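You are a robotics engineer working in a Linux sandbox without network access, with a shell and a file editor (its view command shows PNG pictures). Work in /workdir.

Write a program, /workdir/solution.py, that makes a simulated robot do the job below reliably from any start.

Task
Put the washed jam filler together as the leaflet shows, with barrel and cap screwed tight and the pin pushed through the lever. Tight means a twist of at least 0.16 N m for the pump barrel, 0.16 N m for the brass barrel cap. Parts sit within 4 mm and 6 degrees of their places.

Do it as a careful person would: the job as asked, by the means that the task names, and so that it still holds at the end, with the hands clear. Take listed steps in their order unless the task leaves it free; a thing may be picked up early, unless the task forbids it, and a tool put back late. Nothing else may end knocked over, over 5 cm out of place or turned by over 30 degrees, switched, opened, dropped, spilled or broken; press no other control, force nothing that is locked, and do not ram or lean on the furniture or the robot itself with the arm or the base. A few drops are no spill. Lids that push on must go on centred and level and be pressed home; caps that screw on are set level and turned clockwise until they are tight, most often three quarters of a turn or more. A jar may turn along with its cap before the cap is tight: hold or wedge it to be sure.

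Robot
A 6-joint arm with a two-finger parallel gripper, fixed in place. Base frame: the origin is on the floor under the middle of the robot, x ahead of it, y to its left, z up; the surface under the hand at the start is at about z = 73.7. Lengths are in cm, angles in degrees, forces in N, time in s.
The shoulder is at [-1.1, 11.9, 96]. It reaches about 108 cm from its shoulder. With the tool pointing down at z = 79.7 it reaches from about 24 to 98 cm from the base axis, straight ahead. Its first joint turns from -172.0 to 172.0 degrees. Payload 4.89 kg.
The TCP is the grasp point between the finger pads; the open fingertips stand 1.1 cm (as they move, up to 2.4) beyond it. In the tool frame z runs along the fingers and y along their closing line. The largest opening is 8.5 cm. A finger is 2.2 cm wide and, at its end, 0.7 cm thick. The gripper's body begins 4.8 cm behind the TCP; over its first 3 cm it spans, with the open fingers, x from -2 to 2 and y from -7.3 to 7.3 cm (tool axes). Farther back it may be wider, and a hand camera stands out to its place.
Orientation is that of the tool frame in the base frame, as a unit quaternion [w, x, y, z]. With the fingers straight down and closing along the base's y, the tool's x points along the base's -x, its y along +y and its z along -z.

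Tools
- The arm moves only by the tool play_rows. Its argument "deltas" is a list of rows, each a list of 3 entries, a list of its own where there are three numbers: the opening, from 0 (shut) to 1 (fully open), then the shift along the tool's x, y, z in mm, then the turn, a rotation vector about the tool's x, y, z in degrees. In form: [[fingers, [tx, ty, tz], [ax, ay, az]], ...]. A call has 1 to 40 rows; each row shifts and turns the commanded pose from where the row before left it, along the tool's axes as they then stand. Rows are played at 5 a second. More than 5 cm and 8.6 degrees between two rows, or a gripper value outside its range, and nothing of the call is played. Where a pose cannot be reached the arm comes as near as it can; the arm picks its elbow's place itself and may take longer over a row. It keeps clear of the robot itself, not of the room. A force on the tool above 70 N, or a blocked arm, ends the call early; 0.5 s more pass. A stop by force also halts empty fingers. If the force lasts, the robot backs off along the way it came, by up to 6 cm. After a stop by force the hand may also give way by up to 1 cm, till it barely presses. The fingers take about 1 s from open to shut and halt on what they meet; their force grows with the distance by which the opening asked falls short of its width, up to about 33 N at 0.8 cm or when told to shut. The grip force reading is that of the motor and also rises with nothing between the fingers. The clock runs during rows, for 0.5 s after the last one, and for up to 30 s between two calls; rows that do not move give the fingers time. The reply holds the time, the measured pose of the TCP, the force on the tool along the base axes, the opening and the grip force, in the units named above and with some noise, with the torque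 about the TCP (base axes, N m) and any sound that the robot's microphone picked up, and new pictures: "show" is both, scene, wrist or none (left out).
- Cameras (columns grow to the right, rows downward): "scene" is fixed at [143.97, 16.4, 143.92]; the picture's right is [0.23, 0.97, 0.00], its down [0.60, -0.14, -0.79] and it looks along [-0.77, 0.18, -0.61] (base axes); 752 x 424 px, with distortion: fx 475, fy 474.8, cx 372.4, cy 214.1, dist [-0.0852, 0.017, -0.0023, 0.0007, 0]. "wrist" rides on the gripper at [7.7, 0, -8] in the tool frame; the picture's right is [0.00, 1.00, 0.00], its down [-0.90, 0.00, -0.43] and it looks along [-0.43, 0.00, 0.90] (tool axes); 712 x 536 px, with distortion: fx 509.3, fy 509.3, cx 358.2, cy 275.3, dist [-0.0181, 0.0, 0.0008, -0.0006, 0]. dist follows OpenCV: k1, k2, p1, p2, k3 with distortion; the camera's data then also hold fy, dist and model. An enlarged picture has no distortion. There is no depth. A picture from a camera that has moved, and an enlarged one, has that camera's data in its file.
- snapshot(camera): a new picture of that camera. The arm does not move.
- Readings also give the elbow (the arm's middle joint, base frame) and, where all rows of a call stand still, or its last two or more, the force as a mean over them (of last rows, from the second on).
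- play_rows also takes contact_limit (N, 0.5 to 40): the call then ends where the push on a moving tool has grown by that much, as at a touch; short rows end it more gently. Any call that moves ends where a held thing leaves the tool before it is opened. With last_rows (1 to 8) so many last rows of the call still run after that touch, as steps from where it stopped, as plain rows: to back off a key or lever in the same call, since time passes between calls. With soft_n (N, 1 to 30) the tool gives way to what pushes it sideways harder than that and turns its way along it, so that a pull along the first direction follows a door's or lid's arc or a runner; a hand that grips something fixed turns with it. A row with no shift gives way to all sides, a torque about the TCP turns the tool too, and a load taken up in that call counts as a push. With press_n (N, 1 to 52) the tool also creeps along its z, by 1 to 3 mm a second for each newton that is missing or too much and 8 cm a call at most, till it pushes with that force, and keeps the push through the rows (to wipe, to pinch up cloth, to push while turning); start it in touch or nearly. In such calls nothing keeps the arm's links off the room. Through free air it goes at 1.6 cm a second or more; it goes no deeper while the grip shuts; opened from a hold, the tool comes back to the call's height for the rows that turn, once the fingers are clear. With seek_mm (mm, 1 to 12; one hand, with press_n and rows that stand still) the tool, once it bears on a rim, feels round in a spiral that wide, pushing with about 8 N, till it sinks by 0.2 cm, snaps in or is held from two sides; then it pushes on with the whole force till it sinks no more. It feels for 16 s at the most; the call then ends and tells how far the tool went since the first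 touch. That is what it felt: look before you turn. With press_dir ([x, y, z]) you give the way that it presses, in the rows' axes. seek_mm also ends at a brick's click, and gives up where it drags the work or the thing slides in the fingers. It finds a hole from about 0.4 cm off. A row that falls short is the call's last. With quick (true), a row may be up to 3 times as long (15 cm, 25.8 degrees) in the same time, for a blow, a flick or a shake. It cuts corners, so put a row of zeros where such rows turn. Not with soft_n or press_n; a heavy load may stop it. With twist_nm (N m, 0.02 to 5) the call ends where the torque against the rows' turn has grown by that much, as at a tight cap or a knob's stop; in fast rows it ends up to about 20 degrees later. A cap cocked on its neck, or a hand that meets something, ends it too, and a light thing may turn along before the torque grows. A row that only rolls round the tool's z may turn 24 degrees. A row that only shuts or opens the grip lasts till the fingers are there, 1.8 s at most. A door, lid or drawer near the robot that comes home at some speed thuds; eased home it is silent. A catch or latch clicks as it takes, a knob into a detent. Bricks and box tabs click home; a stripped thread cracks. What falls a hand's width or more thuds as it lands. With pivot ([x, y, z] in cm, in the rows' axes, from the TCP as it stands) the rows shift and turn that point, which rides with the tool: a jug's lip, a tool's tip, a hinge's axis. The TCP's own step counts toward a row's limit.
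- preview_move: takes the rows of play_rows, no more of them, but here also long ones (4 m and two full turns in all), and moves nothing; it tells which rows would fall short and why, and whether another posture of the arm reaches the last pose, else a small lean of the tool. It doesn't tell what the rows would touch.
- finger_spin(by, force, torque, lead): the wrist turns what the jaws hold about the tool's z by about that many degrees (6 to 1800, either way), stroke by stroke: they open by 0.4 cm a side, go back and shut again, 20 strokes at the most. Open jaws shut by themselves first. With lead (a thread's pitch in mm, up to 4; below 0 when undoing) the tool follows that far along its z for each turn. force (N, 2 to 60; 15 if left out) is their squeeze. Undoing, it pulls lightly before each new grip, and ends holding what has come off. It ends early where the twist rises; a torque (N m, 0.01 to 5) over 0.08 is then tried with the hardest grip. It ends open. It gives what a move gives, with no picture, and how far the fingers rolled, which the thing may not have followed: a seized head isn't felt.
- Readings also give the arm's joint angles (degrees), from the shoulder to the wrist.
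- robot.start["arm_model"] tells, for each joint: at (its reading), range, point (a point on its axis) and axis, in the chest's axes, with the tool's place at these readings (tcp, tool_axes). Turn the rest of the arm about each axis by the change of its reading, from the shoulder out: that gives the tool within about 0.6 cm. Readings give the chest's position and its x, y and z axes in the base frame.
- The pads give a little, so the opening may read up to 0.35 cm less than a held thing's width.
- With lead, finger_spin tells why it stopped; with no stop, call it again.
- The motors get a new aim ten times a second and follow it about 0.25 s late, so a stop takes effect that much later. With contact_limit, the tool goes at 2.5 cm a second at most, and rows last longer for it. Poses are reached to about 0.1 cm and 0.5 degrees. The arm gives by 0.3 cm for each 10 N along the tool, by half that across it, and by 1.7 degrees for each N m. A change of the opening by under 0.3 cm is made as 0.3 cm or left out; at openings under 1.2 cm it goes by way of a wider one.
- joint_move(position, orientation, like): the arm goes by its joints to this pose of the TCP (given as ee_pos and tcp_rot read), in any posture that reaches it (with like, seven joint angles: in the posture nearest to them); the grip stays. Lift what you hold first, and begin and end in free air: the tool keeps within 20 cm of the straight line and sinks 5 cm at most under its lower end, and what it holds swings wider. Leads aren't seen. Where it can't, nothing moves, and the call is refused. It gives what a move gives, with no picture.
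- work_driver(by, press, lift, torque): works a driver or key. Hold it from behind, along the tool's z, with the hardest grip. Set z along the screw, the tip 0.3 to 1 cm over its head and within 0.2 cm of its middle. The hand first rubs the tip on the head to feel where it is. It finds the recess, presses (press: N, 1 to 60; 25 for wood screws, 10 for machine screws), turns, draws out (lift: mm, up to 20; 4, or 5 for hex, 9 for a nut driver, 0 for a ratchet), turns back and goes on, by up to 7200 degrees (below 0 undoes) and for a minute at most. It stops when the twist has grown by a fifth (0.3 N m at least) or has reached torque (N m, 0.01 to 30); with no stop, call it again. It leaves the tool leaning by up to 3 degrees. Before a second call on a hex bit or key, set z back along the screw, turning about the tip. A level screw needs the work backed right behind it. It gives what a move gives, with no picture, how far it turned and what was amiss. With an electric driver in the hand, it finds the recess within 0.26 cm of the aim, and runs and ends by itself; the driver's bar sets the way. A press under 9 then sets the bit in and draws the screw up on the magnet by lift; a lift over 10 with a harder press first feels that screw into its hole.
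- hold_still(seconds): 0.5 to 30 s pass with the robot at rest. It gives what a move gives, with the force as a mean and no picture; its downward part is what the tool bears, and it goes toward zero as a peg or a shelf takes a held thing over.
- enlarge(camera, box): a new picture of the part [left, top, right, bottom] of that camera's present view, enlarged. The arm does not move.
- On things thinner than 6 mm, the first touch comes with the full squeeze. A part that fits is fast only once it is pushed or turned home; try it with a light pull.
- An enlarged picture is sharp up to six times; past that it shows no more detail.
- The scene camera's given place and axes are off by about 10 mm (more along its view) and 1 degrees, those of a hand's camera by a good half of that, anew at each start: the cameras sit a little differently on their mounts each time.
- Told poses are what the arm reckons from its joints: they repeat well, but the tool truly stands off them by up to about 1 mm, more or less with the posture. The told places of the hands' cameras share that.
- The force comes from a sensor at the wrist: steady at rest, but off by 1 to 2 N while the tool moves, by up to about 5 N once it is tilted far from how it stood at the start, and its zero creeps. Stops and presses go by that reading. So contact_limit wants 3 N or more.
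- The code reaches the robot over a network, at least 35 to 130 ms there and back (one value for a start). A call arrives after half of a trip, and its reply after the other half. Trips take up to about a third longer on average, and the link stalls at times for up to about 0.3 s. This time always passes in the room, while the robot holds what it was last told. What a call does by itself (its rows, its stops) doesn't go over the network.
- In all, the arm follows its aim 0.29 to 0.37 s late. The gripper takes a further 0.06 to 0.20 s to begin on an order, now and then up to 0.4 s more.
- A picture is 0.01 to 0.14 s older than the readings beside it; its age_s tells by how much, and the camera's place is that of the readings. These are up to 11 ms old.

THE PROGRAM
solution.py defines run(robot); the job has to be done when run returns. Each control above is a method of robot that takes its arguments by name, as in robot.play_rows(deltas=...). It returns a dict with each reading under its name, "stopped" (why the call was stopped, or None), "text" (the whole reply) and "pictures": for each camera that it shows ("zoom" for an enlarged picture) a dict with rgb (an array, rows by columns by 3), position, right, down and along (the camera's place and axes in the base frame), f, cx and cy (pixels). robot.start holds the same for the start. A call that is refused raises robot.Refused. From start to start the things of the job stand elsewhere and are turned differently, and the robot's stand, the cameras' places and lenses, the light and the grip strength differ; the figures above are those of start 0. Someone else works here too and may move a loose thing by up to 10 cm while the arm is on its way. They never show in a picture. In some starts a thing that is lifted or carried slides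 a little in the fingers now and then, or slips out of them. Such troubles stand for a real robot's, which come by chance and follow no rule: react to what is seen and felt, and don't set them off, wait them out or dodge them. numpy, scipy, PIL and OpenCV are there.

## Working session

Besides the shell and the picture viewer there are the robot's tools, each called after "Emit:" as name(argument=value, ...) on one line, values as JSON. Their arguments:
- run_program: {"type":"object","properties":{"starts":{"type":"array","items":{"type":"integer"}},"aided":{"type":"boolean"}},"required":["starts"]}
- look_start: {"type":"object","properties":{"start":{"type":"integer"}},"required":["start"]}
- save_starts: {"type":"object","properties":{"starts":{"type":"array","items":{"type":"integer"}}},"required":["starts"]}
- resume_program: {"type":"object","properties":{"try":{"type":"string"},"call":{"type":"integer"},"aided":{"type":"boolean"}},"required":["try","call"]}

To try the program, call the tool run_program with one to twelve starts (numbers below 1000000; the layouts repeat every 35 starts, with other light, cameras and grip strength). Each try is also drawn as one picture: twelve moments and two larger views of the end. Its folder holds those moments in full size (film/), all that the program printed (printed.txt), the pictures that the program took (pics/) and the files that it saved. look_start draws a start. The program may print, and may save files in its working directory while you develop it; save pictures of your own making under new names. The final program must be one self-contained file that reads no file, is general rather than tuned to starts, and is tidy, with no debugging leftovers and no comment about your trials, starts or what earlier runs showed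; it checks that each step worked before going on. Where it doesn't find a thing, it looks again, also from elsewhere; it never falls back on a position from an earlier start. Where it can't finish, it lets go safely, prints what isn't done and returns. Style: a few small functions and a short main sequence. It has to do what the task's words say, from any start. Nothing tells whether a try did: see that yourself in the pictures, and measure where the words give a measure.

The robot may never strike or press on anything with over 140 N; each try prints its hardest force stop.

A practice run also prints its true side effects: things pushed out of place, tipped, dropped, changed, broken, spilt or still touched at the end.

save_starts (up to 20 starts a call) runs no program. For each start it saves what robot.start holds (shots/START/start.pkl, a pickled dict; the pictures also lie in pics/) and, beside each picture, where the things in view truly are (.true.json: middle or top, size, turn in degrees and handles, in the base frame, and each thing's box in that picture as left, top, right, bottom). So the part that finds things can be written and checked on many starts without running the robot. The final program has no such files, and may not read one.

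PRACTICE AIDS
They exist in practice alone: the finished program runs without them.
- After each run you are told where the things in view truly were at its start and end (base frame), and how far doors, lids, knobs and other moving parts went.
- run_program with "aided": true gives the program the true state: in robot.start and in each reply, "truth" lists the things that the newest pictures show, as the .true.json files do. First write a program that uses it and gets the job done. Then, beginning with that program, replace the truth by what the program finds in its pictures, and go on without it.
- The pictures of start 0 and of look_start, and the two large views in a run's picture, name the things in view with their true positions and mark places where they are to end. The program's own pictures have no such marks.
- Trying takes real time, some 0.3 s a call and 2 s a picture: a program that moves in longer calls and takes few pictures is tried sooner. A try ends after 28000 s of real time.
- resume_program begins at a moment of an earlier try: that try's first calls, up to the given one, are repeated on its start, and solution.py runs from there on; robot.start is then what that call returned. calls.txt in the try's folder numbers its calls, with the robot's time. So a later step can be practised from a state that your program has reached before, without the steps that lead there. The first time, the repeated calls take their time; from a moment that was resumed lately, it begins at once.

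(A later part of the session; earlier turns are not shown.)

```bash
cd /workdir && cat src/a_geometry.py src/b_models.py
```

```text
"""Puts the jam filler together. Lengths are in cm, angles in degrees, forces in N.

Every part has a small solid model. The models are fitted to the edges in the cameras' pictures to
tell where a part lies or how it sits in the fingers, and they keep the arm's moves clear.
"""
import collections
import contextlib
import copy
import functools
import itertools

import cv2
import numpy as np
from scipy.spatial.transform import Rotation

X, Y, Z = np.eye(3)


class Failed(Exception):
    """A step did not work out."""


class Lost(Failed):
    """A part was not found anywhere on the table."""


# ---------------------------------------------------------------- poses

def unit(v):
    return np.asarray(v, float) / (np.linalg.norm(v, axis=-1, keepdims=True) + 1e-12)


def pose(rotation=np.eye(3), place=(0, 0, 0)):
    T = np.eye(4)
    T[:3, :3], T[:3, 3] = rotation, place
    return T


def shift(*place):
    return pose(place=np.hstack(place))


def turn(axis, degrees, about=(0, 0, 0)):
    R = cv2.Rodrigues(unit(axis) * np.radians(degrees))[0]
    return pose(R, about - R @ about)


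def inv(T):
    return pose(T[:3, :3].T, -T[:3, :3].T @ T[:3, 3])


def apply(T, points):
    return np.asarray(points) @ T[:3, :3].T + T[:3, 3]


def rotvec(T):
    return Rotation.from_matrix(T[:3, :3]).as_rotvec()


def angle(a, b):
    return float(np.degrees(np.arccos(np.clip(unit(a) @ unit(b), -1, 1))))


def apart(A, B):
    """Distance and angle between two poses."""
    cosine = (np.sum(A[:3, :3] * B[:3, :3]) - 1) / 2
    return np.linalg.norm(A[:3, 3] - B[:3, 3]), np.degrees(np.arccos(np.clip(cosine, -1, 1)))


def heading(degrees):
    return np.array([np.cos(np.radians(degrees)), np.sin(np.radians(degrees)), 0])


def frame(place, z, y):
    """The pose with this z axis and a y axis as near to y as can be."""
    x = unit(np.cross(y, z))
    return pose(np.c_[x, np.cross(unit(z), x), unit(z)], place)


def swing(a, b, about=(0, 0, 0)):
    """The least turn that takes direction a to direction b."""
    return turn(np.cross(a, b) + 1e-9 * np.cross(a, [1, 2, 3]), angle(a, b), about)


def upright(T):
    return swing(T[:3, 2], Z, T[:3, 3]) @ T


def between(A, B, step, step_degrees):
    """Poses on the straight way from A (left out) to B."""
    length, degrees = apart(A, B)
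    count, axis = int(max(length / step, degrees / step_degrees)) + 1, rotvec(inv(A) @ B)
    return [shift((B - A)[:3, 3] * k) @ A @ turn(axis, degrees * k) for k in np.arange(1, count + 1) / count]


# ---------------------------------------------------------------- solids

class Solid:
    """A profile of (radius, height) points, anticlockwise, swept round a point or a rectangle."""

    def __init__(self, profile, colour, half=(0, 0), at=np.eye(4), drawn=True):
        self.profile, self.half = np.array(profile, float), np.array(half, float)
        self.colour, self.at, self.back, self.drawn = colour, at, inv(at), drawn
        self.sides = np.roll(self.profile, -1, 0) - self.profile
        self.normals = unit(self.sides[:, ::-1] * [1, -1])
        low, high = self.profile.min(0), self.profile.max(0)
        self.middle = apply(at, [0, 0, (low[1] + high[1]) / 2])
        self.radius = np.hypot(np.linalg.norm(half) + high[0], (high[1] - low[1]) / 2)

    def _field(self):
        """The signed distance to the profile, as a table with its first cell and cell size."""
        cell = max(0.02, np.ptp(self.profile, axis=0).max() / 400)
        low = np.array([0, self.profile[:, 1].min()]) - 0.5
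        corners = np.where((self.profile[:, :1] == 0) & [True, False], -1, self.profile)
        inside = np.zeros(((self.profile.max(0) + 0.5 - low) / cell).astype(int)[::-1], np.uint8)
        cv2.fillPoly(inside, [np.round((corners - low) / cell).astype(np.int32)], 1)
        depth = np.maximum(cv2.distanceTransform(inside, cv2.DIST_L2, 5) - 1, 0)
        return (cv2.distanceTransform(1 - inside, cv2.DIST_L2, 5) - depth) * cell, low, cell

    def distance(self, points):
        table, low, cell = self._field
        p = apply(self.back, points)
        out = np.maximum(np.abs(p[:, :2]) - self.half, 0)
        r, z = (np.hypot(out[:, 0], out[:, 1]) - low[0]) / cell, (p[:, 2] - low[1]) / cell
        i, j = np.minimum(r, table.shape[1] - 1), np.clip(z, 0, table.shape[0] - 1)
        near = table[(j + 0.5).astype(int), (i + 0.5).astype(int)]
        beyond = np.hypot(r - i, z - j) * cell
        return np.where(beyond > 0, np.sqrt(near ** 2 + beyond * (beyond + 1)), near)

    def ring(self, radius, spacing):
        """Points of the swept outline at this radius, and their outward directions."""
        count = max(4, 4 * round(2 * np.pi * radius / spacing / 4))
        a = (np.arange(count) + 0.5) * 2 * np.pi / count
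        outward = np.c_[np.cos(a), np.sin(a)]
        feet, outward = [np.sign(outward) * self.half], [outward]
        for k, sign in itertools.product((0, 1), (-1, 1)):
            count = round(2 * self.half[1 - k] / spacing)
            along = ((np.arange(count) + 0.5) / max(count, 1) * 2 - 1)[:, None] * np.eye(2)[1 - k]
            feet.append((along + sign * np.eye(2)[k]) * self.half)
            outward.append(np.tile(sign * np.eye(2)[k], (count, 1)))
        return np.vstack(feet) + radius * np.vstack(outward), np.vstack(outward)

    @functools.lru_cache(256)
    def skin(self, spacing, start=0.0):
        """Points all over the surface, and their normals."""
        points, normals = [np.zeros((0, 3))], [np.zeros((0, 3))]
        for corner, side, normal in zip(self.profile, self.sides, self.normals):
            count = int(np.ceil(np.linalg.norm(side) / spacing - start))
            for r, z in corner + np.outer((np.arange(count) + start) / max(count, 1), side):
                if r > 0:
                    xy, out = self.ring(r, spacing)
                    points.append(np.c_[xy, np.full(len(xy), z)])
                    normals.append(np.c_[out * normal[0], np.full(len(xy), normal[1])])
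            if (corner[0] == 0) != (corner[0] + side[0] == 0):
                x, y = np.meshgrid(*[np.linspace(-h, h, int(2 * h / spacing) + 3)[1:-1] for h in self.half])
                points.append(np.c_[x.ravel(), y.ravel(), np.full(x.size, corner[1])])
                normals.append(np.tile([0, 0, normal[1]], (x.size, 1)))
        return apply(self.at, np.vstack(points)), np.vstack(normals) @ self.at[:3, :3].T

    @functools.lru_cache(256)
    def _rims(self, spacing):
        """Per point of the profile's swept corners: place, tangent, both normals, sharpness."""
        rows = []
        for (r, z), after, before in zip(self.profile, self.normals, np.roll(self.normals, 1, 0)):
            if r > 0:
                xy, out = self.ring(r, spacing if self.half.any() else min(spacing, r * 0.6))
                one = np.ones(len(xy))
                row = np.c_[xy, z * one, -out[:, 1], out[:, 0], 0 * one, out * before[0], before[1] * one,
                            out * after[0], after[1] * one, (before @ after < 0.8) * one]
                rows.append(row[4:] if self.half.any() and r < spacing else row)
        return np.split(np.vstack(rows), [3, 6, 9, 12], axis=1)

    def edges(self, eye, spacing):
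        """Points and tangents of the creases and outlines that face the eye."""
        eye = apply(self.back, eye)
        p, tangent, before, after, sharp = self._rims(spacing)
        one, other = np.sum((eye - p) * before, 1) > 0, np.sum((eye - p) * after, 1) > 0
        keep = (one != other) | (one & (sharp[:, 0] > 0))
        points, tangents = [p[keep]], [tangent[keep]]
        feet = {(a * self.half[0], b * self.half[1]) for a in (-1, 1) for b in (-1, 1)}
        for corner, side, normal in zip(self.profile, self.sides, self.normals):
            count = round(np.hypot(*side) / spacing)
            if count == 0 or abs(normal[0]) < 0.1 or corner[0] == 0:
                continue
            r, z = (corner + np.outer((np.arange(count) + 0.5) / count, side)).T
            for foot, sign in itertools.product(feet, (-1, 1)):
                ex, ey = eye[:2] - foot
                cosine = (corner @ normal - eye[2] * normal[1]) / (normal[0] * np.hypot(ex, ey) + 1e-9)
                if abs(cosine) < 1:
                    a = np.arctan2(ey, ex) + sign * np.arccos(cosine)
                    out = np.array([np.cos(a), np.sin(a)])
                    if min(out * foot) >= 0:
                        points.append(np.column_stack([foot + r[:, None] * out, z]))
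                        tangents.append(np.tile(unit([*(out * side[0]), side[1]]), (count, 1)))
        return apply(self.at, np.vstack(points)), np.vstack(tangents) @ self.at[:3, :3].T


def rod(outline, colour, **more):
    """A turned solid without a bore."""
    return Solid([(0, outline[0][1]), *outline, (0, outline[-1][1])], colour, **more)


def tube(inner, outer, low, high, colour, **more):
    return Solid([(inner, low), (outer, low), (outer, high), (inner, high)], colour, **more)


def block(xs, ys, zs, colour, bevel=0.0, at=np.eye(4), drawn=True):
    r, low, high = bevel or 0.03, min(zs), max(zs)
    arc = [(r * np.cos(a), r - r * np.sin(a)) for a in np.radians([90, 60, 30, 0])] if bevel else [(r, 0)]
    return rod([(a, low + b) for a, b in arc] + [(a, high - b) for a, b in arc[::-1]], colour, drawn=drawn,
               half=(np.ptp(xs) / 2 - r, np.ptp(ys) / 2 - r), at=at @ shift(np.mean(xs), np.mean(ys), 0))


class Shape:
    """Solids that are fixed to each other."""

    def __init__(self, *solids):
        self.solids = solids
        points = self.points(1.0)
        self.middle = (points.min(0) + points.max(0)) / 2
        self.radius = np.linalg.norm(points - self.middle, axis=1).max()
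        self.spacing = np.clip(round(self.radius / 25, 2), 0.12, 0.4)

    def edge_count(self):
        """How many edge points a free view of it has."""
        return len(self.edges(self.middle + [30, 20, 40], self.spacing)[0])

    @functools.lru_cache(128)
    def points(self, spacing):
        return np.vstack([solid.skin(spacing)[0] for solid in self.solids])

    def distance(self, points):
        return np.min([solid.distance(points) for solid in self.solids], axis=0)

    def hides(self, points, eye):
        """Which points lie behind this shape as seen from the eye."""
        ray = unit(eye - points)
        nearest = np.sum((self.middle - points) * ray, 1)
        chord = self.radius ** 2 - np.sum((points + ray * nearest[:, None] - self.middle) ** 2, 1)
        half = np.sqrt(np.maximum(chord, 0))
        gone = np.maximum(nearest - half, 0.08)
        end = np.minimum(nearest + half, np.linalg.norm(eye - points, axis=1))
        hidden, live = np.zeros(len(points), bool), np.flatnonzero(gone < end)
        while len(live):
            d = self.distance(points[live] + ray[live] * gone[live, None])
            hidden[live] = d < -0.015
            gone[live] += np.maximum(d, np.clip(gone[live] * 0.3, 0.06, 0.25))
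            live = live[~hidden[live] & (gone[live] < end[live])]
        return hidden

    def edges(self, eye, spacing):
        found = [solid.edges(eye, spacing) for solid in self.solids if solid.drawn]
        points, tangents = (np.vstack(column) for column in zip(*found))
        seen = ~self.hides(points, eye)
        return points[seen], tangents[seen]


# ---------------------------------------------------------------- the things of the job

def wire_ring(radius, height, wire):
    around = np.radians(np.arange(0, 360, 30))
    return Solid(np.c_[radius + wire * np.cos(around), height + wire * np.sin(around)], "steel")


# Places on the base, whose origin is on the table under the barrel's axis.
PORT = shift(0, -5.7, 4.52) @ turn(X, 90)
FORK = shift(-7.5, 0, 17.1) @ turn(X, 90)
SOCKET = shift(0, 9.51, 0)
TRAY = shift(0, -10.11, 1.1)

TABLE_HALF, TABLE_HEIGHT = np.array([60, 31]), 73.7
TABLE = Shape(block((-60, 60), (-31, 31), (-3, 0), "wood"))
BASE = Shape(
    block((-10.02, 5.98), (-14.18, 13.53), (0.1, 1.09), "steel", 0.15),
    block((-2.98, 2.98), (-3.47, 12.49), (1.09, 5.89), "steel", 0.15),
    Solid([(0.85, 5.89), (1.96, 5.89), (1.96, 6.93), (1.8, 7.09), (0.95, 7.09), (0.85, 6.99)], "steel"),
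    Solid([(1.75, 5.89), (2.4, 5.89), (2.4, 7.34), (1.9, 7.34), (1.75, 7.19)], "steel", at=SOCKET),
    Solid([(0.63, -2.23), (1.26, -2.23), (1.26, 0), (0.78, 0), (0.63, -0.15)], "steel", at=PORT),
    tube(0.04, 0.37, 0, 0.32, "black", half=(2.9, 3.7), at=TRAY),
    block((-8.69, -6.31), (-1.14, 1.14), (1.09, 16.15), "steel", 0.15),
    block((-8.69, -8.45), (-0.55, 0.55), (16.15, 17.39), "steel"),
    tube(0.42, 1.19, 0.55, 1.15, "steel", at=FORK),
    tube(0.42, 1.19, -1.15, -0.55, "steel", at=FORK))
RACK = Shape(
    block((-10, 10), (-8.5, 8.5), (0, 0.5), "green", 0.12),
    *[block((x - a, x + a), (y - b, y + b), (0.5, top), "green") for x, y, a, b, top in [
        (-5.6, 6.0, 0.25, 0.8, 2.5), (2.0, 6.0, 0.25, 0.8, 2.5), (-4.05, -1.35, 0.78, 0.25, 2.7),
        (-4.05, -5.35, 1.3, 0.25, 2.1), (5.55, 1.1, 1.05, 0.25, 2.3), (5.55, -5.95, 0.88, 0.25, 2.6)]])
STAND = Shape(rod([(4.5, 0), (4.5, 0.5), (2.2, 0.5), (2.2, 1.5), (1.83, 1.5), (1.83, 0.5)], "green"))
BOARD = shift(0, -9.65, 0.55) @ turn(X, 60)
LEAFLET = Shape(
    block((-21, 21), (0, 30.1), (-0.4, 0), "white", at=BOARD),
    block((-21, 21), (-9, 9.65), (0, 0.3), "white"),
    block((-14, 14), (1, 18), (0, 4), "white", at=shift(0, 9.65, 0) @ turn(X, 104), drawn=False))

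PAN = Shape(rod([(0.21, 0), (0.35, 0.04), (0.45, 0.14), (0.49, 0.28), (0.49, 1.81), (0.29, 1.81), (0.29, 0.2)], "black",
                half=(2.28, 3.08)))
NOZZLE = Shape(rod([(0.48, 0), (0.59, 0.11), (0.59, 2.2), (1.14, 2.2), (1.14, 4.02), (0.43, 4.25),
                    (0.43, 8.6), (0.26, 9.6)], "steel"))
VALVE = Shape(rod([(0.72, 0), (0.8, 0.08), (0.8, 1.2), (1.21, 1.2), (1.21, 1.5), (1.05, 1.7), (0.6, 1.7),
                   (0.6, 3.1), (0.5, 3.2)], "red"))
SPRING = Shape(wire_ring(1.59, 3.5, 0.11), tube(1.52, 1.66, 0, 3.33, "steel"))
BARREL = Shape(Solid([(2.1, 0), (2.45, 0), (2.45, 5.96), (2.28, 5.96), (2.28, 7), (2.1, 7)], "steel"))
PISTON = Shape(rod([(1.85, 0), (1.95, 0.1), (1.95, 0.68)], "white"), rod([(1.95, 0.68), (1.95, 0.98)], "black"),
               rod([(1.95, 0.98), (1.95, 1.55)], "white"), rod([(0.6, 1.55), (0.6, 5.6), (0.5, 5.7)], "steel"))
CAP = Shape(Solid([(2.35, 0), (2.78, 0), (2.78, 1.6), (2.66, 1.71), (0.65, 1.71), (0.65, 1.1), (2.35, 1.1)], "yellow"))
LEVER = Shape(tube(0.42, 0.9, -0.5, 0.5, "steel", at=turn(X, 90)),
              block((-0.59, 0.59), (-0.48, 0.48), (0.75, 10.55), "steel"),
              rod([(0.87, 10.55), (1.03, 15.0), (0.72, 15.5)], "black"))
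PIN = Shape(rod([(0.16, 0), (0.28, 0.18), (0.28, 3.02)], "steel"),
            rod([(0.7, 3.02), (0.8, 3.12), (0.8, 5.22), (0.65, 5.38)], "blue"))
HOPPER = Shape(Solid([(1.3, 0), (1.69, 0), (1.69, 1.36), (2.4, 1.36), (2.4, 3.4), (5.2, 6.8), (5.2, 12), (4.9, 12),
                      (4.9, 6.9), (1.3, 3.4)], "white"))
LID = Shape(rod([(4.8, 0), (4.8, 0.62), (5.4, 0.62), (5.4, 0.93)], "yellow"),
            rod([(1.05, 0.93), (1.05, 3.1), (0.85, 3.3)], "black"))


# The plate that the arm stands on and the mast behind it, in the robot's frame.
PEDESTAL = Shape(block((-12, 17), (-21, 15), (70, 81), "black"), rod([(2.5, 81), (2.5, 170)], "black", at=shift(-6.3, -15.4, 0)))


def blanket(height):
    """The space over the table in which things may stand that have not been seen yet."""
    return Shape(block((-58, 58), (-29, 29), (0, height), "wood"))


def fingertip(gap):
    """How far the fingertips stand beyond the TCP at this opening."""
    return np.sqrt(32.5 - (gap / 2 - 0.55) ** 2) - 3.36


@functools.lru_cache(128)
def fingers(gap):
    y, tip, solids = gap / 2, fingertip(gap), []
    knee, hinge = np.array([0, y + 1.9, tip - 4.5]), np.array([0, 6.1, -6.3 - 0.36 * gap])
    for side in (np.eye(4), turn(Z, 180)):
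        solids += [block((-1.1, 1.1), (y, y + 0.73), (tip - 3.7, tip), "black", at=side),
                   block((-0.8, 0.8), (y + 0.7, y + 1.42), (tip - 3.7, tip - 0.55), "black", at=side, drawn=False),
                   block((-1.95, 1.95), (y + 0.1, y + 1.5), (tip - 5.6, tip - 3.65), "black", at=side, drawn=False),
                   block((-1.4, 1.4), (-0.75, 0.75), (-0.7, np.linalg.norm(hinge - knee) + 0.7), "black",
                         at=side @ frame(knee, hinge - knee, Y), drawn=False)]
    return Shape(*solids)


PALM = Shape(block((-2, 2), (-4.2, 4.2), (-9, -4.8), "black"),
             block((-3, 3), (-3.8, 3.8), (-10, -6.8), "black"),
             rod([(4, -20), (4, -8.5)], "black"),
             block((-5.8, -3), (-1.8, 1.8), (-12, -7.2), "black"),
             block((3, 10.6), (-1.9, 1.9), (-11.8, -7.2), "black"))
```

```bash
cd /workdir && cat src/c_vision.py
```

```text
# ---------------------------------------------------------------- pictures

COLOURS = ["steel", "white", "black", "red", "blue", "yellow", "green", "wood", "ground"]
FAINT, RECOGNISED, LIKELY, SURE = 0.14, 0.33, 0.42, 0.52  # degrees of likeness


class Body:
    """A shape at a pose, in the room or in the tool's frame, and how sure that pose is."""

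    def __init__(self, shape, T, doubt=(1, 1, 1, 5, 5, 5), on_tool=False):
        self.shape, self.on_tool, self.likeness = shape, on_tool, 1.0
        self.expect(T, doubt)

    def expect(self, T, doubt):
        self.T, self.prior, self.doubt = T, T, np.r_[doubt[:3], np.radians(doubt[3:])]

    @property
    def middle(self):
        return apply(self.T, self.shape.middle)

    @property
    def foot(self):
        """The height of its lowest point."""
        return apply(self.T, self.shape.points(0.4))[:, 2].min()


def ramp(values, zero, one):
    return np.clip((values - zero) / (one - zero), 0, 1)


class View:
    """A picture. Its camera is a Body: the true place of the lens against the told one."""

    def __init__(self, picture, camera, tool, gap):
        axes = Rotation.from_matrix(np.c_[picture["right"], picture["down"], picture["along"]])
        self.told, self.camera, self.tool = pose(axes.as_matrix(), picture["position"]), camera, tool
        self.f, self.centre, self.rgb = picture["f"], np.array([picture["cx"], picture["cy"]]), picture["rgb"]
        self.size, self.sifted = np.array(self.rgb.shape[1::-1]), False
        self.hand = [Body(fingers(round(gap, 1)), np.eye(4), on_tool=True)]
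        if "dist" in picture:
            lens = np.array([[self.f, 0, picture["cx"]], [0, self.f, picture["cy"]], [0, 0, 1]])
            self.rgb = cv2.undistort(self.rgb, lens, np.array(picture["dist"]))

    def to_lens(self, body=None):
        room = inv(self.told @ self.camera.T)
        return room if body is None else room @ self.tool @ body.T if body.on_tool else room @ body.T

    def pixels(self, points):
        return points[..., :2] / np.maximum(points[..., 2:], 0.5) * self.f + self.centre

    def shows(self, point, border=0):
        pixel = self.pixels(apply(self.to_lens(), point))
        return np.all((pixel > border) & (pixel < self.size - border), axis=-1)

    def slopes(self):
        lab = cv2.GaussianBlur(cv2.cvtColor(self.rgb.astype(np.float32) / 255, cv2.COLOR_RGB2Lab), (0, 0), 1.0)
        return cv2.Sobel(lab, -1, 1, 0, scale=1 / 8), cv2.Sobel(lab, -1, 0, 1, scale=1 / 8)

    def colours(self):
        """How much each pixel looks like each of COLOURS (0 to 255), judged against the wood."""
        rgb = cv2.GaussianBlur(self.rgb.astype(np.float32), (0, 0), 0.8)
        warm, gold = np.moveaxis(-np.diff(np.log(rgb + 8), axis=2), 2, 0)
        wood = (warm > 0.1) & (warm < 0.6) & (gold > 0.3) & (gold < 0.9) & (rgb[..., 0] > 90)
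        enough = wood.mean() > 0.05
        tint = (warm + gold) / (np.median((warm + gold)[wood]) if enough else 0.8)
        light = rgb.max(2) / (np.median(rgb[wood, 0]) if enough else 190)
        blue = ramp(gold, -0.08, -0.3) * ramp(warm, 0, -0.2)
        green = ramp(warm, -0.08, -0.25) * ramp(gold, 0, 0.15)
        red = ramp(warm - gold, 0.25, 0.55)
        yellow = ramp(gold - 0.6 * warm, 0.38, 0.58) * (1 - green)
        black = ramp(light, 0.55, 0.3) * (1 - green) * (1 - blue) * ramp(tint, 1.2, 0.8)
        steel = ramp(tint, 0.85, 0.5) * (1 - green) * (1 - blue) * ramp(light, 0.15, 0.35)
        white = ramp(tint, 0.75, 0.45) * (1 - green) * (1 - blue) * ramp(light, 0.5, 0.85)
        wood = ramp(tint, 0.5, 0.8) * (1 - yellow) * (1 - red) * (1 - black) * (1 - green)
        return (np.dstack([steel, white, black, red, blue, yellow, green, wood, green + wood]) * 255).astype(np.uint8)

    def lines(self):
        """How strong an edge each pixel has in each of eight directions (0 to 255)."""
        gx, gy = self.slopes
        doubled = np.sum(gy * gy - gx * gx, 2) - 2j * np.sum(gx * gy, 2)
        size = np.sqrt(np.abs(doubled))
        strength = size ** 2 / (size ** 2 + 4) * 255
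        return np.dstack([ramp((doubled * np.exp(-0.25j * np.pi * k)).real / (size ** 2 + 1e-6), 0.5, 0.9) * strength
                          for k in range(8)]).astype(np.uint8)

    def sift(self, old, point):
        """Blanks out what an older view of this point from the same place shows, too."""
        corners = point + 10 * np.array([X, Y, -X, -Y])
        match = cv2.getPerspectiveTransform(*(np.float32(view.pixels(apply(view.to_lens(), corners))) for view in (old, self)))
        before = cv2.warpPerspective(old.rgb, match, self.size, borderMode=cv2.BORDER_REPLICATE)
        ratio = cv2.GaussianBlur(np.log((self.rgb + 40.0) / (before + 40.0)), (0, 0), 1.5)
        change = cv2.GaussianBlur(np.abs(ratio - np.median(ratio, axis=(0, 1))).max(2), (0, 0), 2)
        changed = cv2.dilate(np.uint8(change > 0.06), np.ones((5, 5)))[..., None]
        self.slopes, self.sifted = [slope * changed for slope in self.slopes], True
        self.colours = np.dstack([np.maximum(self.colours[..., :-1], 80) * changed, 255 * (1 - changed)])
        return self

    def covered(self, bodies):
        """A mask of the pixels that these bodies take up."""
        mask = np.zeros(self.size[::-1], np.uint8)
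        for body in bodies:
            for solid in body.shape.solids:
                outline = self.pixels(apply(self.to_lens(body), solid.skin(1.0)[0]))
                cv2.fillConvexPoly(mask, cv2.convexHull(outline.astype(np.int32)), 1)
        return mask

    def uncovered(self, bodies):
        """A mask of the pixels that show neither the fingers nor one of these bodies."""
        return cv2.erode(1 - self.covered(self.hand + bodies), np.ones((7, 7)), borderValue=0)


# ---------------------------------------------------------------- fitting shapes to edges

class Sighting:
    """A body's visible edge points in a view, each with the picture's edges across from it."""

    def __init__(self, body, view, reach, others=()):
        self.body, self.view = body, view
        lens = view.to_lens(body)
        points, tangents = body.shape.edges(inv(lens)[:3, 3], body.shape.spacing)
        seen = apply(lens, points)
        keep = np.all((view.pixels(seen) > 4) & (view.pixels(seen) < view.size - 5), axis=1) & (seen[:, 2] > 2)
        for other in [*view.hand, *others]:
            if other.shape is not body.shape:
                back = inv(view.to_lens(other))
                keep[keep] = ~other.shape.hides(apply(back, seen[keep]), back[:3, 3])
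        self.points, pixels = points[keep], view.pixels(seen[keep])
        self.normals = unit(view.pixels(apply(lens, (points + 0.01 * tangents)[keep])) - pixels)[:, ::-1] * [1, -1]
        self.scale = view.f / np.median(seen[keep, 2]) if keep.any() else 1
        self.owner, self.place, self.strength = np.zeros((3, 0), int)
        if keep.any():
            self._scan(pixels, int(reach * self.scale + 4))

    def _scan(self, pixels, width):
        grid = (pixels[:, None] + self.normals[:, None] * np.arange(-width, width + 1)[:, None]).astype(np.float32)
        gx, gy = (cv2.remap(slope, grid, None, cv2.INTER_LINEAR) for slope in self.view.slopes)
        across = np.linalg.norm(gx * self.normals[:, :1, None] + gy * self.normals[:, 1:, None], axis=2)
        before, peak, after = across[:, :-2], across[:, 1:-1], across[:, 2:]
        at = np.nonzero((peak > before) & (peak >= after) & (peak > 0.3))
        fraction = 0.5 * (before - after)[at] / (before - 2 * peak + after)[at]
        squareness = peak[at] ** 2 / np.sum(gx ** 2 + gy ** 2, 2)[:, 1:-1][at]
        self.owner = at[0]
        self.place = np.sum(pixels * self.normals, 1)[at[0]] + at[1] + 1 - width + fraction
        self.strength = peak[at] / (peak[at] + 2) * squareness ** 6

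    def match(self, tolerance):
        """The points in the lens's frame, their miss in pixels, and how well an edge backs each."""
        seen = apply(self.view.to_lens(self.body), self.points)
        miss = self.place - np.sum(self.view.pixels(seen) * self.normals, 1)[self.owner]
        weight = self.strength * np.exp(-0.5 * (miss / np.hypot(tolerance * self.scale, 0.8)) ** 2)
        total = np.bincount(self.owner, weight, len(seen))
        return seen, np.bincount(self.owner, weight * miss, len(seen)) / (total + 1e-9), total / (total + 0.25)


def adjust(sightings, free, tolerance):
    """One least-squares step of the free bodies and cameras toward the edges."""
    rows, misses = [], []
    for k, body in enumerate(free):
        rows.append(np.zeros((6, len(free), 6)))
        rows[-1][:, k] = np.kron(np.eye(2), body.T[:3, :3]) / body.doubt[:, None]
        misses.append(np.r_[(body.prior - body.T)[:3, 3], rotvec(body.prior @ inv(body.T))] / body.doubt)
    for s in sightings:
        seen, miss, backing = s.match(tolerance)
        weight = np.sqrt(backing / max(1, len(seen) / 150)) / np.hypot(0.03 * s.scale, 1)
        pull = np.c_[s.normals, -np.sum(s.normals * seen[:, :2], 1) / seen[:, 2]] * (weight * s.view.f / seen[:, 2])[:, None]
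        rows.append(np.zeros((len(seen), len(free), 6)))
        misses.append(miss * weight)
        if s.body in free:
            own = pull @ s.view.to_lens(s.body)[:3, :3]
            rows[-1][:, free.index(s.body)] = np.c_[own, np.cross(s.points, own)]
        if s.view.camera in free:
            rows[-1][:, free.index(s.view.camera)] = -np.c_[pull, np.cross(seen, pull)]
    J = np.vstack(rows).reshape(-1, 6 * len(free))
    for body, step in zip(free, np.linalg.solve(J.T @ J, J.T @ np.concatenate(misses)).reshape(-1, 6)):
        body.T = body.T @ pose(cv2.Rodrigues(step[3:])[0], step[:3])


def sight(bodies, views, reach, others):
    return [Sighting(body, view, reach, others) for body in bodies for view in views
            if body.on_tool or view.shows(apply(body.T, body.shape.points(2.0))).any()]


def support(sightings, blanks=8):
    """The share of the edge points that the pictures bear out. The blanks count against too few points."""
    backing = np.concatenate([np.zeros(blanks)] + [s.match(0.03)[2] for s in sightings])
    return float(np.mean(ramp(backing, 0.2, 0.55)))


def fit(bodies, views, reaches=(0.5, 0.2, 0.08), others=(), free=None):
    """Moves the bodies onto their edges, looking ever less far. Returns the support."""
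    for reach in reaches:
        sightings = sight(bodies, views, reach, others)
        for share in (0.5, 0.5, 0.35, 0.25, 0.18, 0.18):
            adjust(sightings, bodies if free is None else free, reach * share)
    return support(sightings)


def colour_match(body, views, others=()):
    """How far the body's visible surface has its colours in the pictures. Steel may mirror the table."""
    spacing, found = round(body.shape.radius / 7, 2), [np.full(1, 0.4)]
    for view, solid in itertools.product(views, [s for s in body.shape.solids if s.drawn]):
        lens, (points, normals) = view.to_lens(body), solid.skin(spacing, 0.5)
        to_eye, up = unit(inv(lens)[:3, 3] - points), view.to_lens()[:3, 2] @ lens[:3, :3]
        facing = np.sum(to_eye * normals, 1)
        mirrors_table = (2 * facing * (normals @ up) < to_eye @ up) & (solid.colour == "steel")
        seen = apply(lens, points)
        keep = (facing > 0.4) & np.all((view.pixels(seen) > 0) & (view.pixels(seen) < view.size - 1), axis=1)
        for other in {body, *view.hand, *others} if keep.any() else ():
            back = inv(view.to_lens(other))
            keep[keep] = ~other.shape.hides(apply(back, seen[keep]), back[:3, 3])
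        u, v = np.round(view.pixels(seen[keep])).astype(int).T
        colours = view.colours[v, u] / 255
        found.append(np.maximum(colours[:, COLOURS.index(solid.colour)], 0.4 * colours[:, -1] * mirrors_table[keep]))
    return float(np.mean(np.concatenate(found)))


def likeness(body, views, others=()):
    """From 0 to 1, how much the pictures look as if the body were there."""
    edges = support(sight([body], views, 0.1, others), body.shape.edge_count * min(len(views), 2) // 4)
    return 1.25 * edges * min(1, 0.25 + 1.5 * colour_match(body, views, others))


# ---------------------------------------------------------------- searching for a shape

class Template:
    """A resting shape seen from above: coloured spots, spots of ground round it, and edges."""

    def __init__(self, shape, rest):
        eye, spots = apply(inv(rest), [0.1, 0.2, 300]), []
        for solid in (s for s in shape.solids if s.drawn):
            points, normals = solid.skin(round(min(shape.radius / 14, 0.6), 2), 0.1)
            points = (points - 0.15 * normals)[(normals @ rest[2, :3] > -0.1) & ~shape.hides(points + 0.05 * normals, eye)]
            spots.append(np.c_[apply(rest, points), np.full(len(points), COLOURS.index(solid.colour))])
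        outline = cv2.convexHull(apply(rest, shape.points(0.5))[:, :2].astype(np.float32))[:, 0]
        ways = np.array([heading(a)[:2] for a in range(15, 360, 30)])
        reach = np.max(outline @ ways.T, axis=0) + 0.5 + shape.radius / 8
        halo = ways * np.min(reach / np.maximum(ways @ ways.T, 1e-3), axis=1)[:, None]
        around = COLOURS.index("wood" if shape.solids[0].colour == "green" else "ground")
        self.spots, self.halo = self.thin(np.vstack(spots), 26), np.c_[halo, np.zeros(12), np.full(12, around)]
        points, tangents = shape.edges(eye, round(shape.radius / 20, 2))
        edges = np.c_[apply(rest, points), apply(rest, points + 0.1 * tangents)]
        self.edges = self.thin(edges[np.abs(tangents @ rest[2, :3]) < 0.95], 70)

    @staticmethod
    def thin(rows, count):
        """So many rows whose points lie far from each other."""
        chosen, gaps = [], np.full(len(rows), np.inf)
        for _ in range(count):
            chosen.append(rows[np.argmax(gaps)])
            gaps = np.minimum(gaps, np.linalg.norm(rows[:, :3] - chosen[-1][:3], axis=1))
        return np.array(chosen)

    def likely(self, places, views, masks):
        """Those places round which the pictures show the most of the shape's colours."""
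        colours, found, seen = np.unique(self.spots[:, 3]).astype(int), 0, 0.2
        middles = places + np.mean(self.spots[:, 2]) * Z
        for view, mask in zip(views, masks):
            u, v = np.clip(view.pixels(apply(view.to_lens(), middles)), 0, view.size - 1).astype(int).T
            found += cv2.blur(view.colours[..., colours].max(2) * mask, (15, 15))[v, u] * mask[v, u].astype(float)
            seen += mask[v, u]
        return places[np.argsort(-found / seen)[:3000]]

    def score(self, guesses, views, masks, tolerance=None):
        """Scores rows of (x, y, z, yaw) by colour, by the ground round them and, given a tolerance, by edges."""
        sums, counts = np.zeros((2, 3, len(guesses)))
        for view, mask in zip(views, masks):
            inside = np.flatnonzero(view.shows(guesses[:, :3], -60))
            probes = [(view.colours, *self._project(spots[:, :3], guesses[inside], view), spots[:, 3])
                      for spots in (self.spots, self.halo)]
            if tolerance and len(inside):
                start, end = (self._project(p, guesses[inside], view) for p in np.hsplit(self.edges, 2))
                width = int(tolerance * view.f / np.linalg.norm(guesses[inside[0], :3] - view.told[:3, 3])) | 1
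                probes.append((cv2.dilate(view.lines, np.ones((width, width))), *start,
                               np.round(np.arctan2(*(end - start)[::-1]) * 8 / np.pi) % 8))
            for k, (picture, *index) in enumerate(probes):
                u, v, layer = (values.astype(int) for values in index)
                sums[k, inside] += np.mean(picture[v, u, layer] * mask[v, u], 1)
                counts[k, inside] += np.mean(mask[v, u], 1)
        return [0.7, 0.3, 1] @ (sums / 255 / (counts + 0.15))

    @staticmethod
    def _project(points, guesses, view):
        lens, (x, y, z) = view.to_lens(), points.T
        terms = np.c_[np.cos(guesses[:, 3]), np.sin(guesses[:, 3]), np.ones(len(guesses))].astype(np.float32)
        places = apply(lens, guesses[:, :3]).astype(np.float32)
        u, v, depth = (terms @ np.array([a * x + b * y, b * x - a * y, c * z], np.float32) + places[:, k:k + 1]
                       for k, (a, b, c) in enumerate(lens[:3, :3]))
        scale = np.float32(view.f) / np.maximum(depth, 1)
        return np.array([np.clip(w * scale + float(c + 0.5), 0, int(n - 1)) for w, c, n in zip((u, v), view.centre, view.size)])


def best_spread(guesses, scores, cell, each, count):
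    """The best guesses, at most so many in each square cell."""
    order = np.argsort(-scores)[:60 * count]
    key = np.floor(guesses[order, :2] / cell) @ [1, 1000]
    grouped = np.argsort(key, kind="stable")
    rank = np.arange(len(key)) - np.searchsorted(key[grouped], key[grouped])
    return guesses[order[np.sort(grouped[rank < each])[:count]]]


def search(shape, rest, views, masks, ground, lifts=(0,), round_=False, count=4):
    """Likely poses of a resting shape, from coarse to fine. ground(step) gives the places to try."""
    template, step = Template(shape, rest), max(0.5, shape.radius / 8)
    yaw_step = 0 if round_ else 2 * np.pi / np.clip(round(6 * shape.radius / step), 16, 36)
    places = template.likely(ground(step) + np.median(lifts) * Z, views, masks)
    yaws = np.arange(0, 6.28, yaw_step or 7)
    guesses = np.c_[np.repeat(places, len(yaws), 0), np.tile(yaws, len(places))]
    scores = np.concatenate([template.score(chunk, views, masks) for chunk in np.array_split(guesses, 1 + len(guesses) // 8000)])
    guesses = best_spread(guesses, scores, 6 * step, 3 if round_ else 20, 400)
    cell = np.array([step, step, np.ptp(lifts), yaw_step])
    while cell[0] > 0.2:
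        cell /= 2
        guesses = (guesses[:, None] + list(itertools.product(*[{-size / 2, size / 2} for size in cell]))).reshape(-1, 4)
        guesses = best_spread(guesses, template.score(guesses, views, masks, cell[0]), 3, 40, 300)
    found = []
    while len(guesses) and len(found) < count:
        found += [shift(guesses[0, :3]) @ turn(Z, np.degrees(guesses[0, 3]) + flip) @ rest
                  for flip in ([0] if round_ else [0, 180])]
        gaps = guesses - guesses[0]
        guesses = guesses[(np.hypot(gaps[:, 0], gaps[:, 1]) > 1.2) | (np.cos(2 * gaps[:, 3]) < 0.3)]
    return found


def resting(shape, T):
    """This attitude of the shape, set down on z = 0 with its middle over the origin."""
    return shift(-apply(T, shape.middle)[:2], -apply(T, shape.points(0.3))[:, 2].min()) @ T


def plan_of(views, masks, height):
    """Maps of a level plane, a cm to the pixel: how far any picture shows bare ground there, and where one looks."""
    x, y = np.meshgrid(*[np.arange(-160.0, 161)] * 2)
    bare, seen = 0, 0
    for view, mask in zip(views, masks):
        pixels = view.pixels(apply(view.to_lens(), np.dstack([x, y, 0 * x + height]))).astype(np.float32)
        mask = cv2.remap(mask, pixels, None, cv2.INTER_NEAREST)
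        bare = np.maximum(bare, mask * cv2.remap(view.colours[..., -1] / 255, pixels, None, cv2.INTER_LINEAR))
        seen = np.maximum(seen, mask)
    return bare ** 2, seen


def best_rectangle(plan, size, height, border=0):
    """The pose of a rectangle that has the most of the map inside, and the least in a border round it."""
    found = []
    for yaw in range(180):
        turned = cv2.warpAffine(plan, cv2.getRotationMatrix2D((160, 160), yaw, 1), plan.shape)
        inner, outer = (cv2.boxFilter(turned, -1, tuple(np.add(size, 2 * more)), normalize=False) for more in (0, border))
        _, score, _, place = cv2.minMaxLoc(3 * inner - 2 * outer)
        found.append((score, yaw, place))
    _, yaw, place = max(found)
    return turn(Z, yaw) @ shift(place[0] - 160.5, place[1] - 160.5, height)


def find_table(views, height):
    bare, seen = plan_of(views, [view.uncovered([]) for view in views], height)
    return best_rectangle(bare - 0.15 * seen, 2 * TABLE_HALF, height)
```

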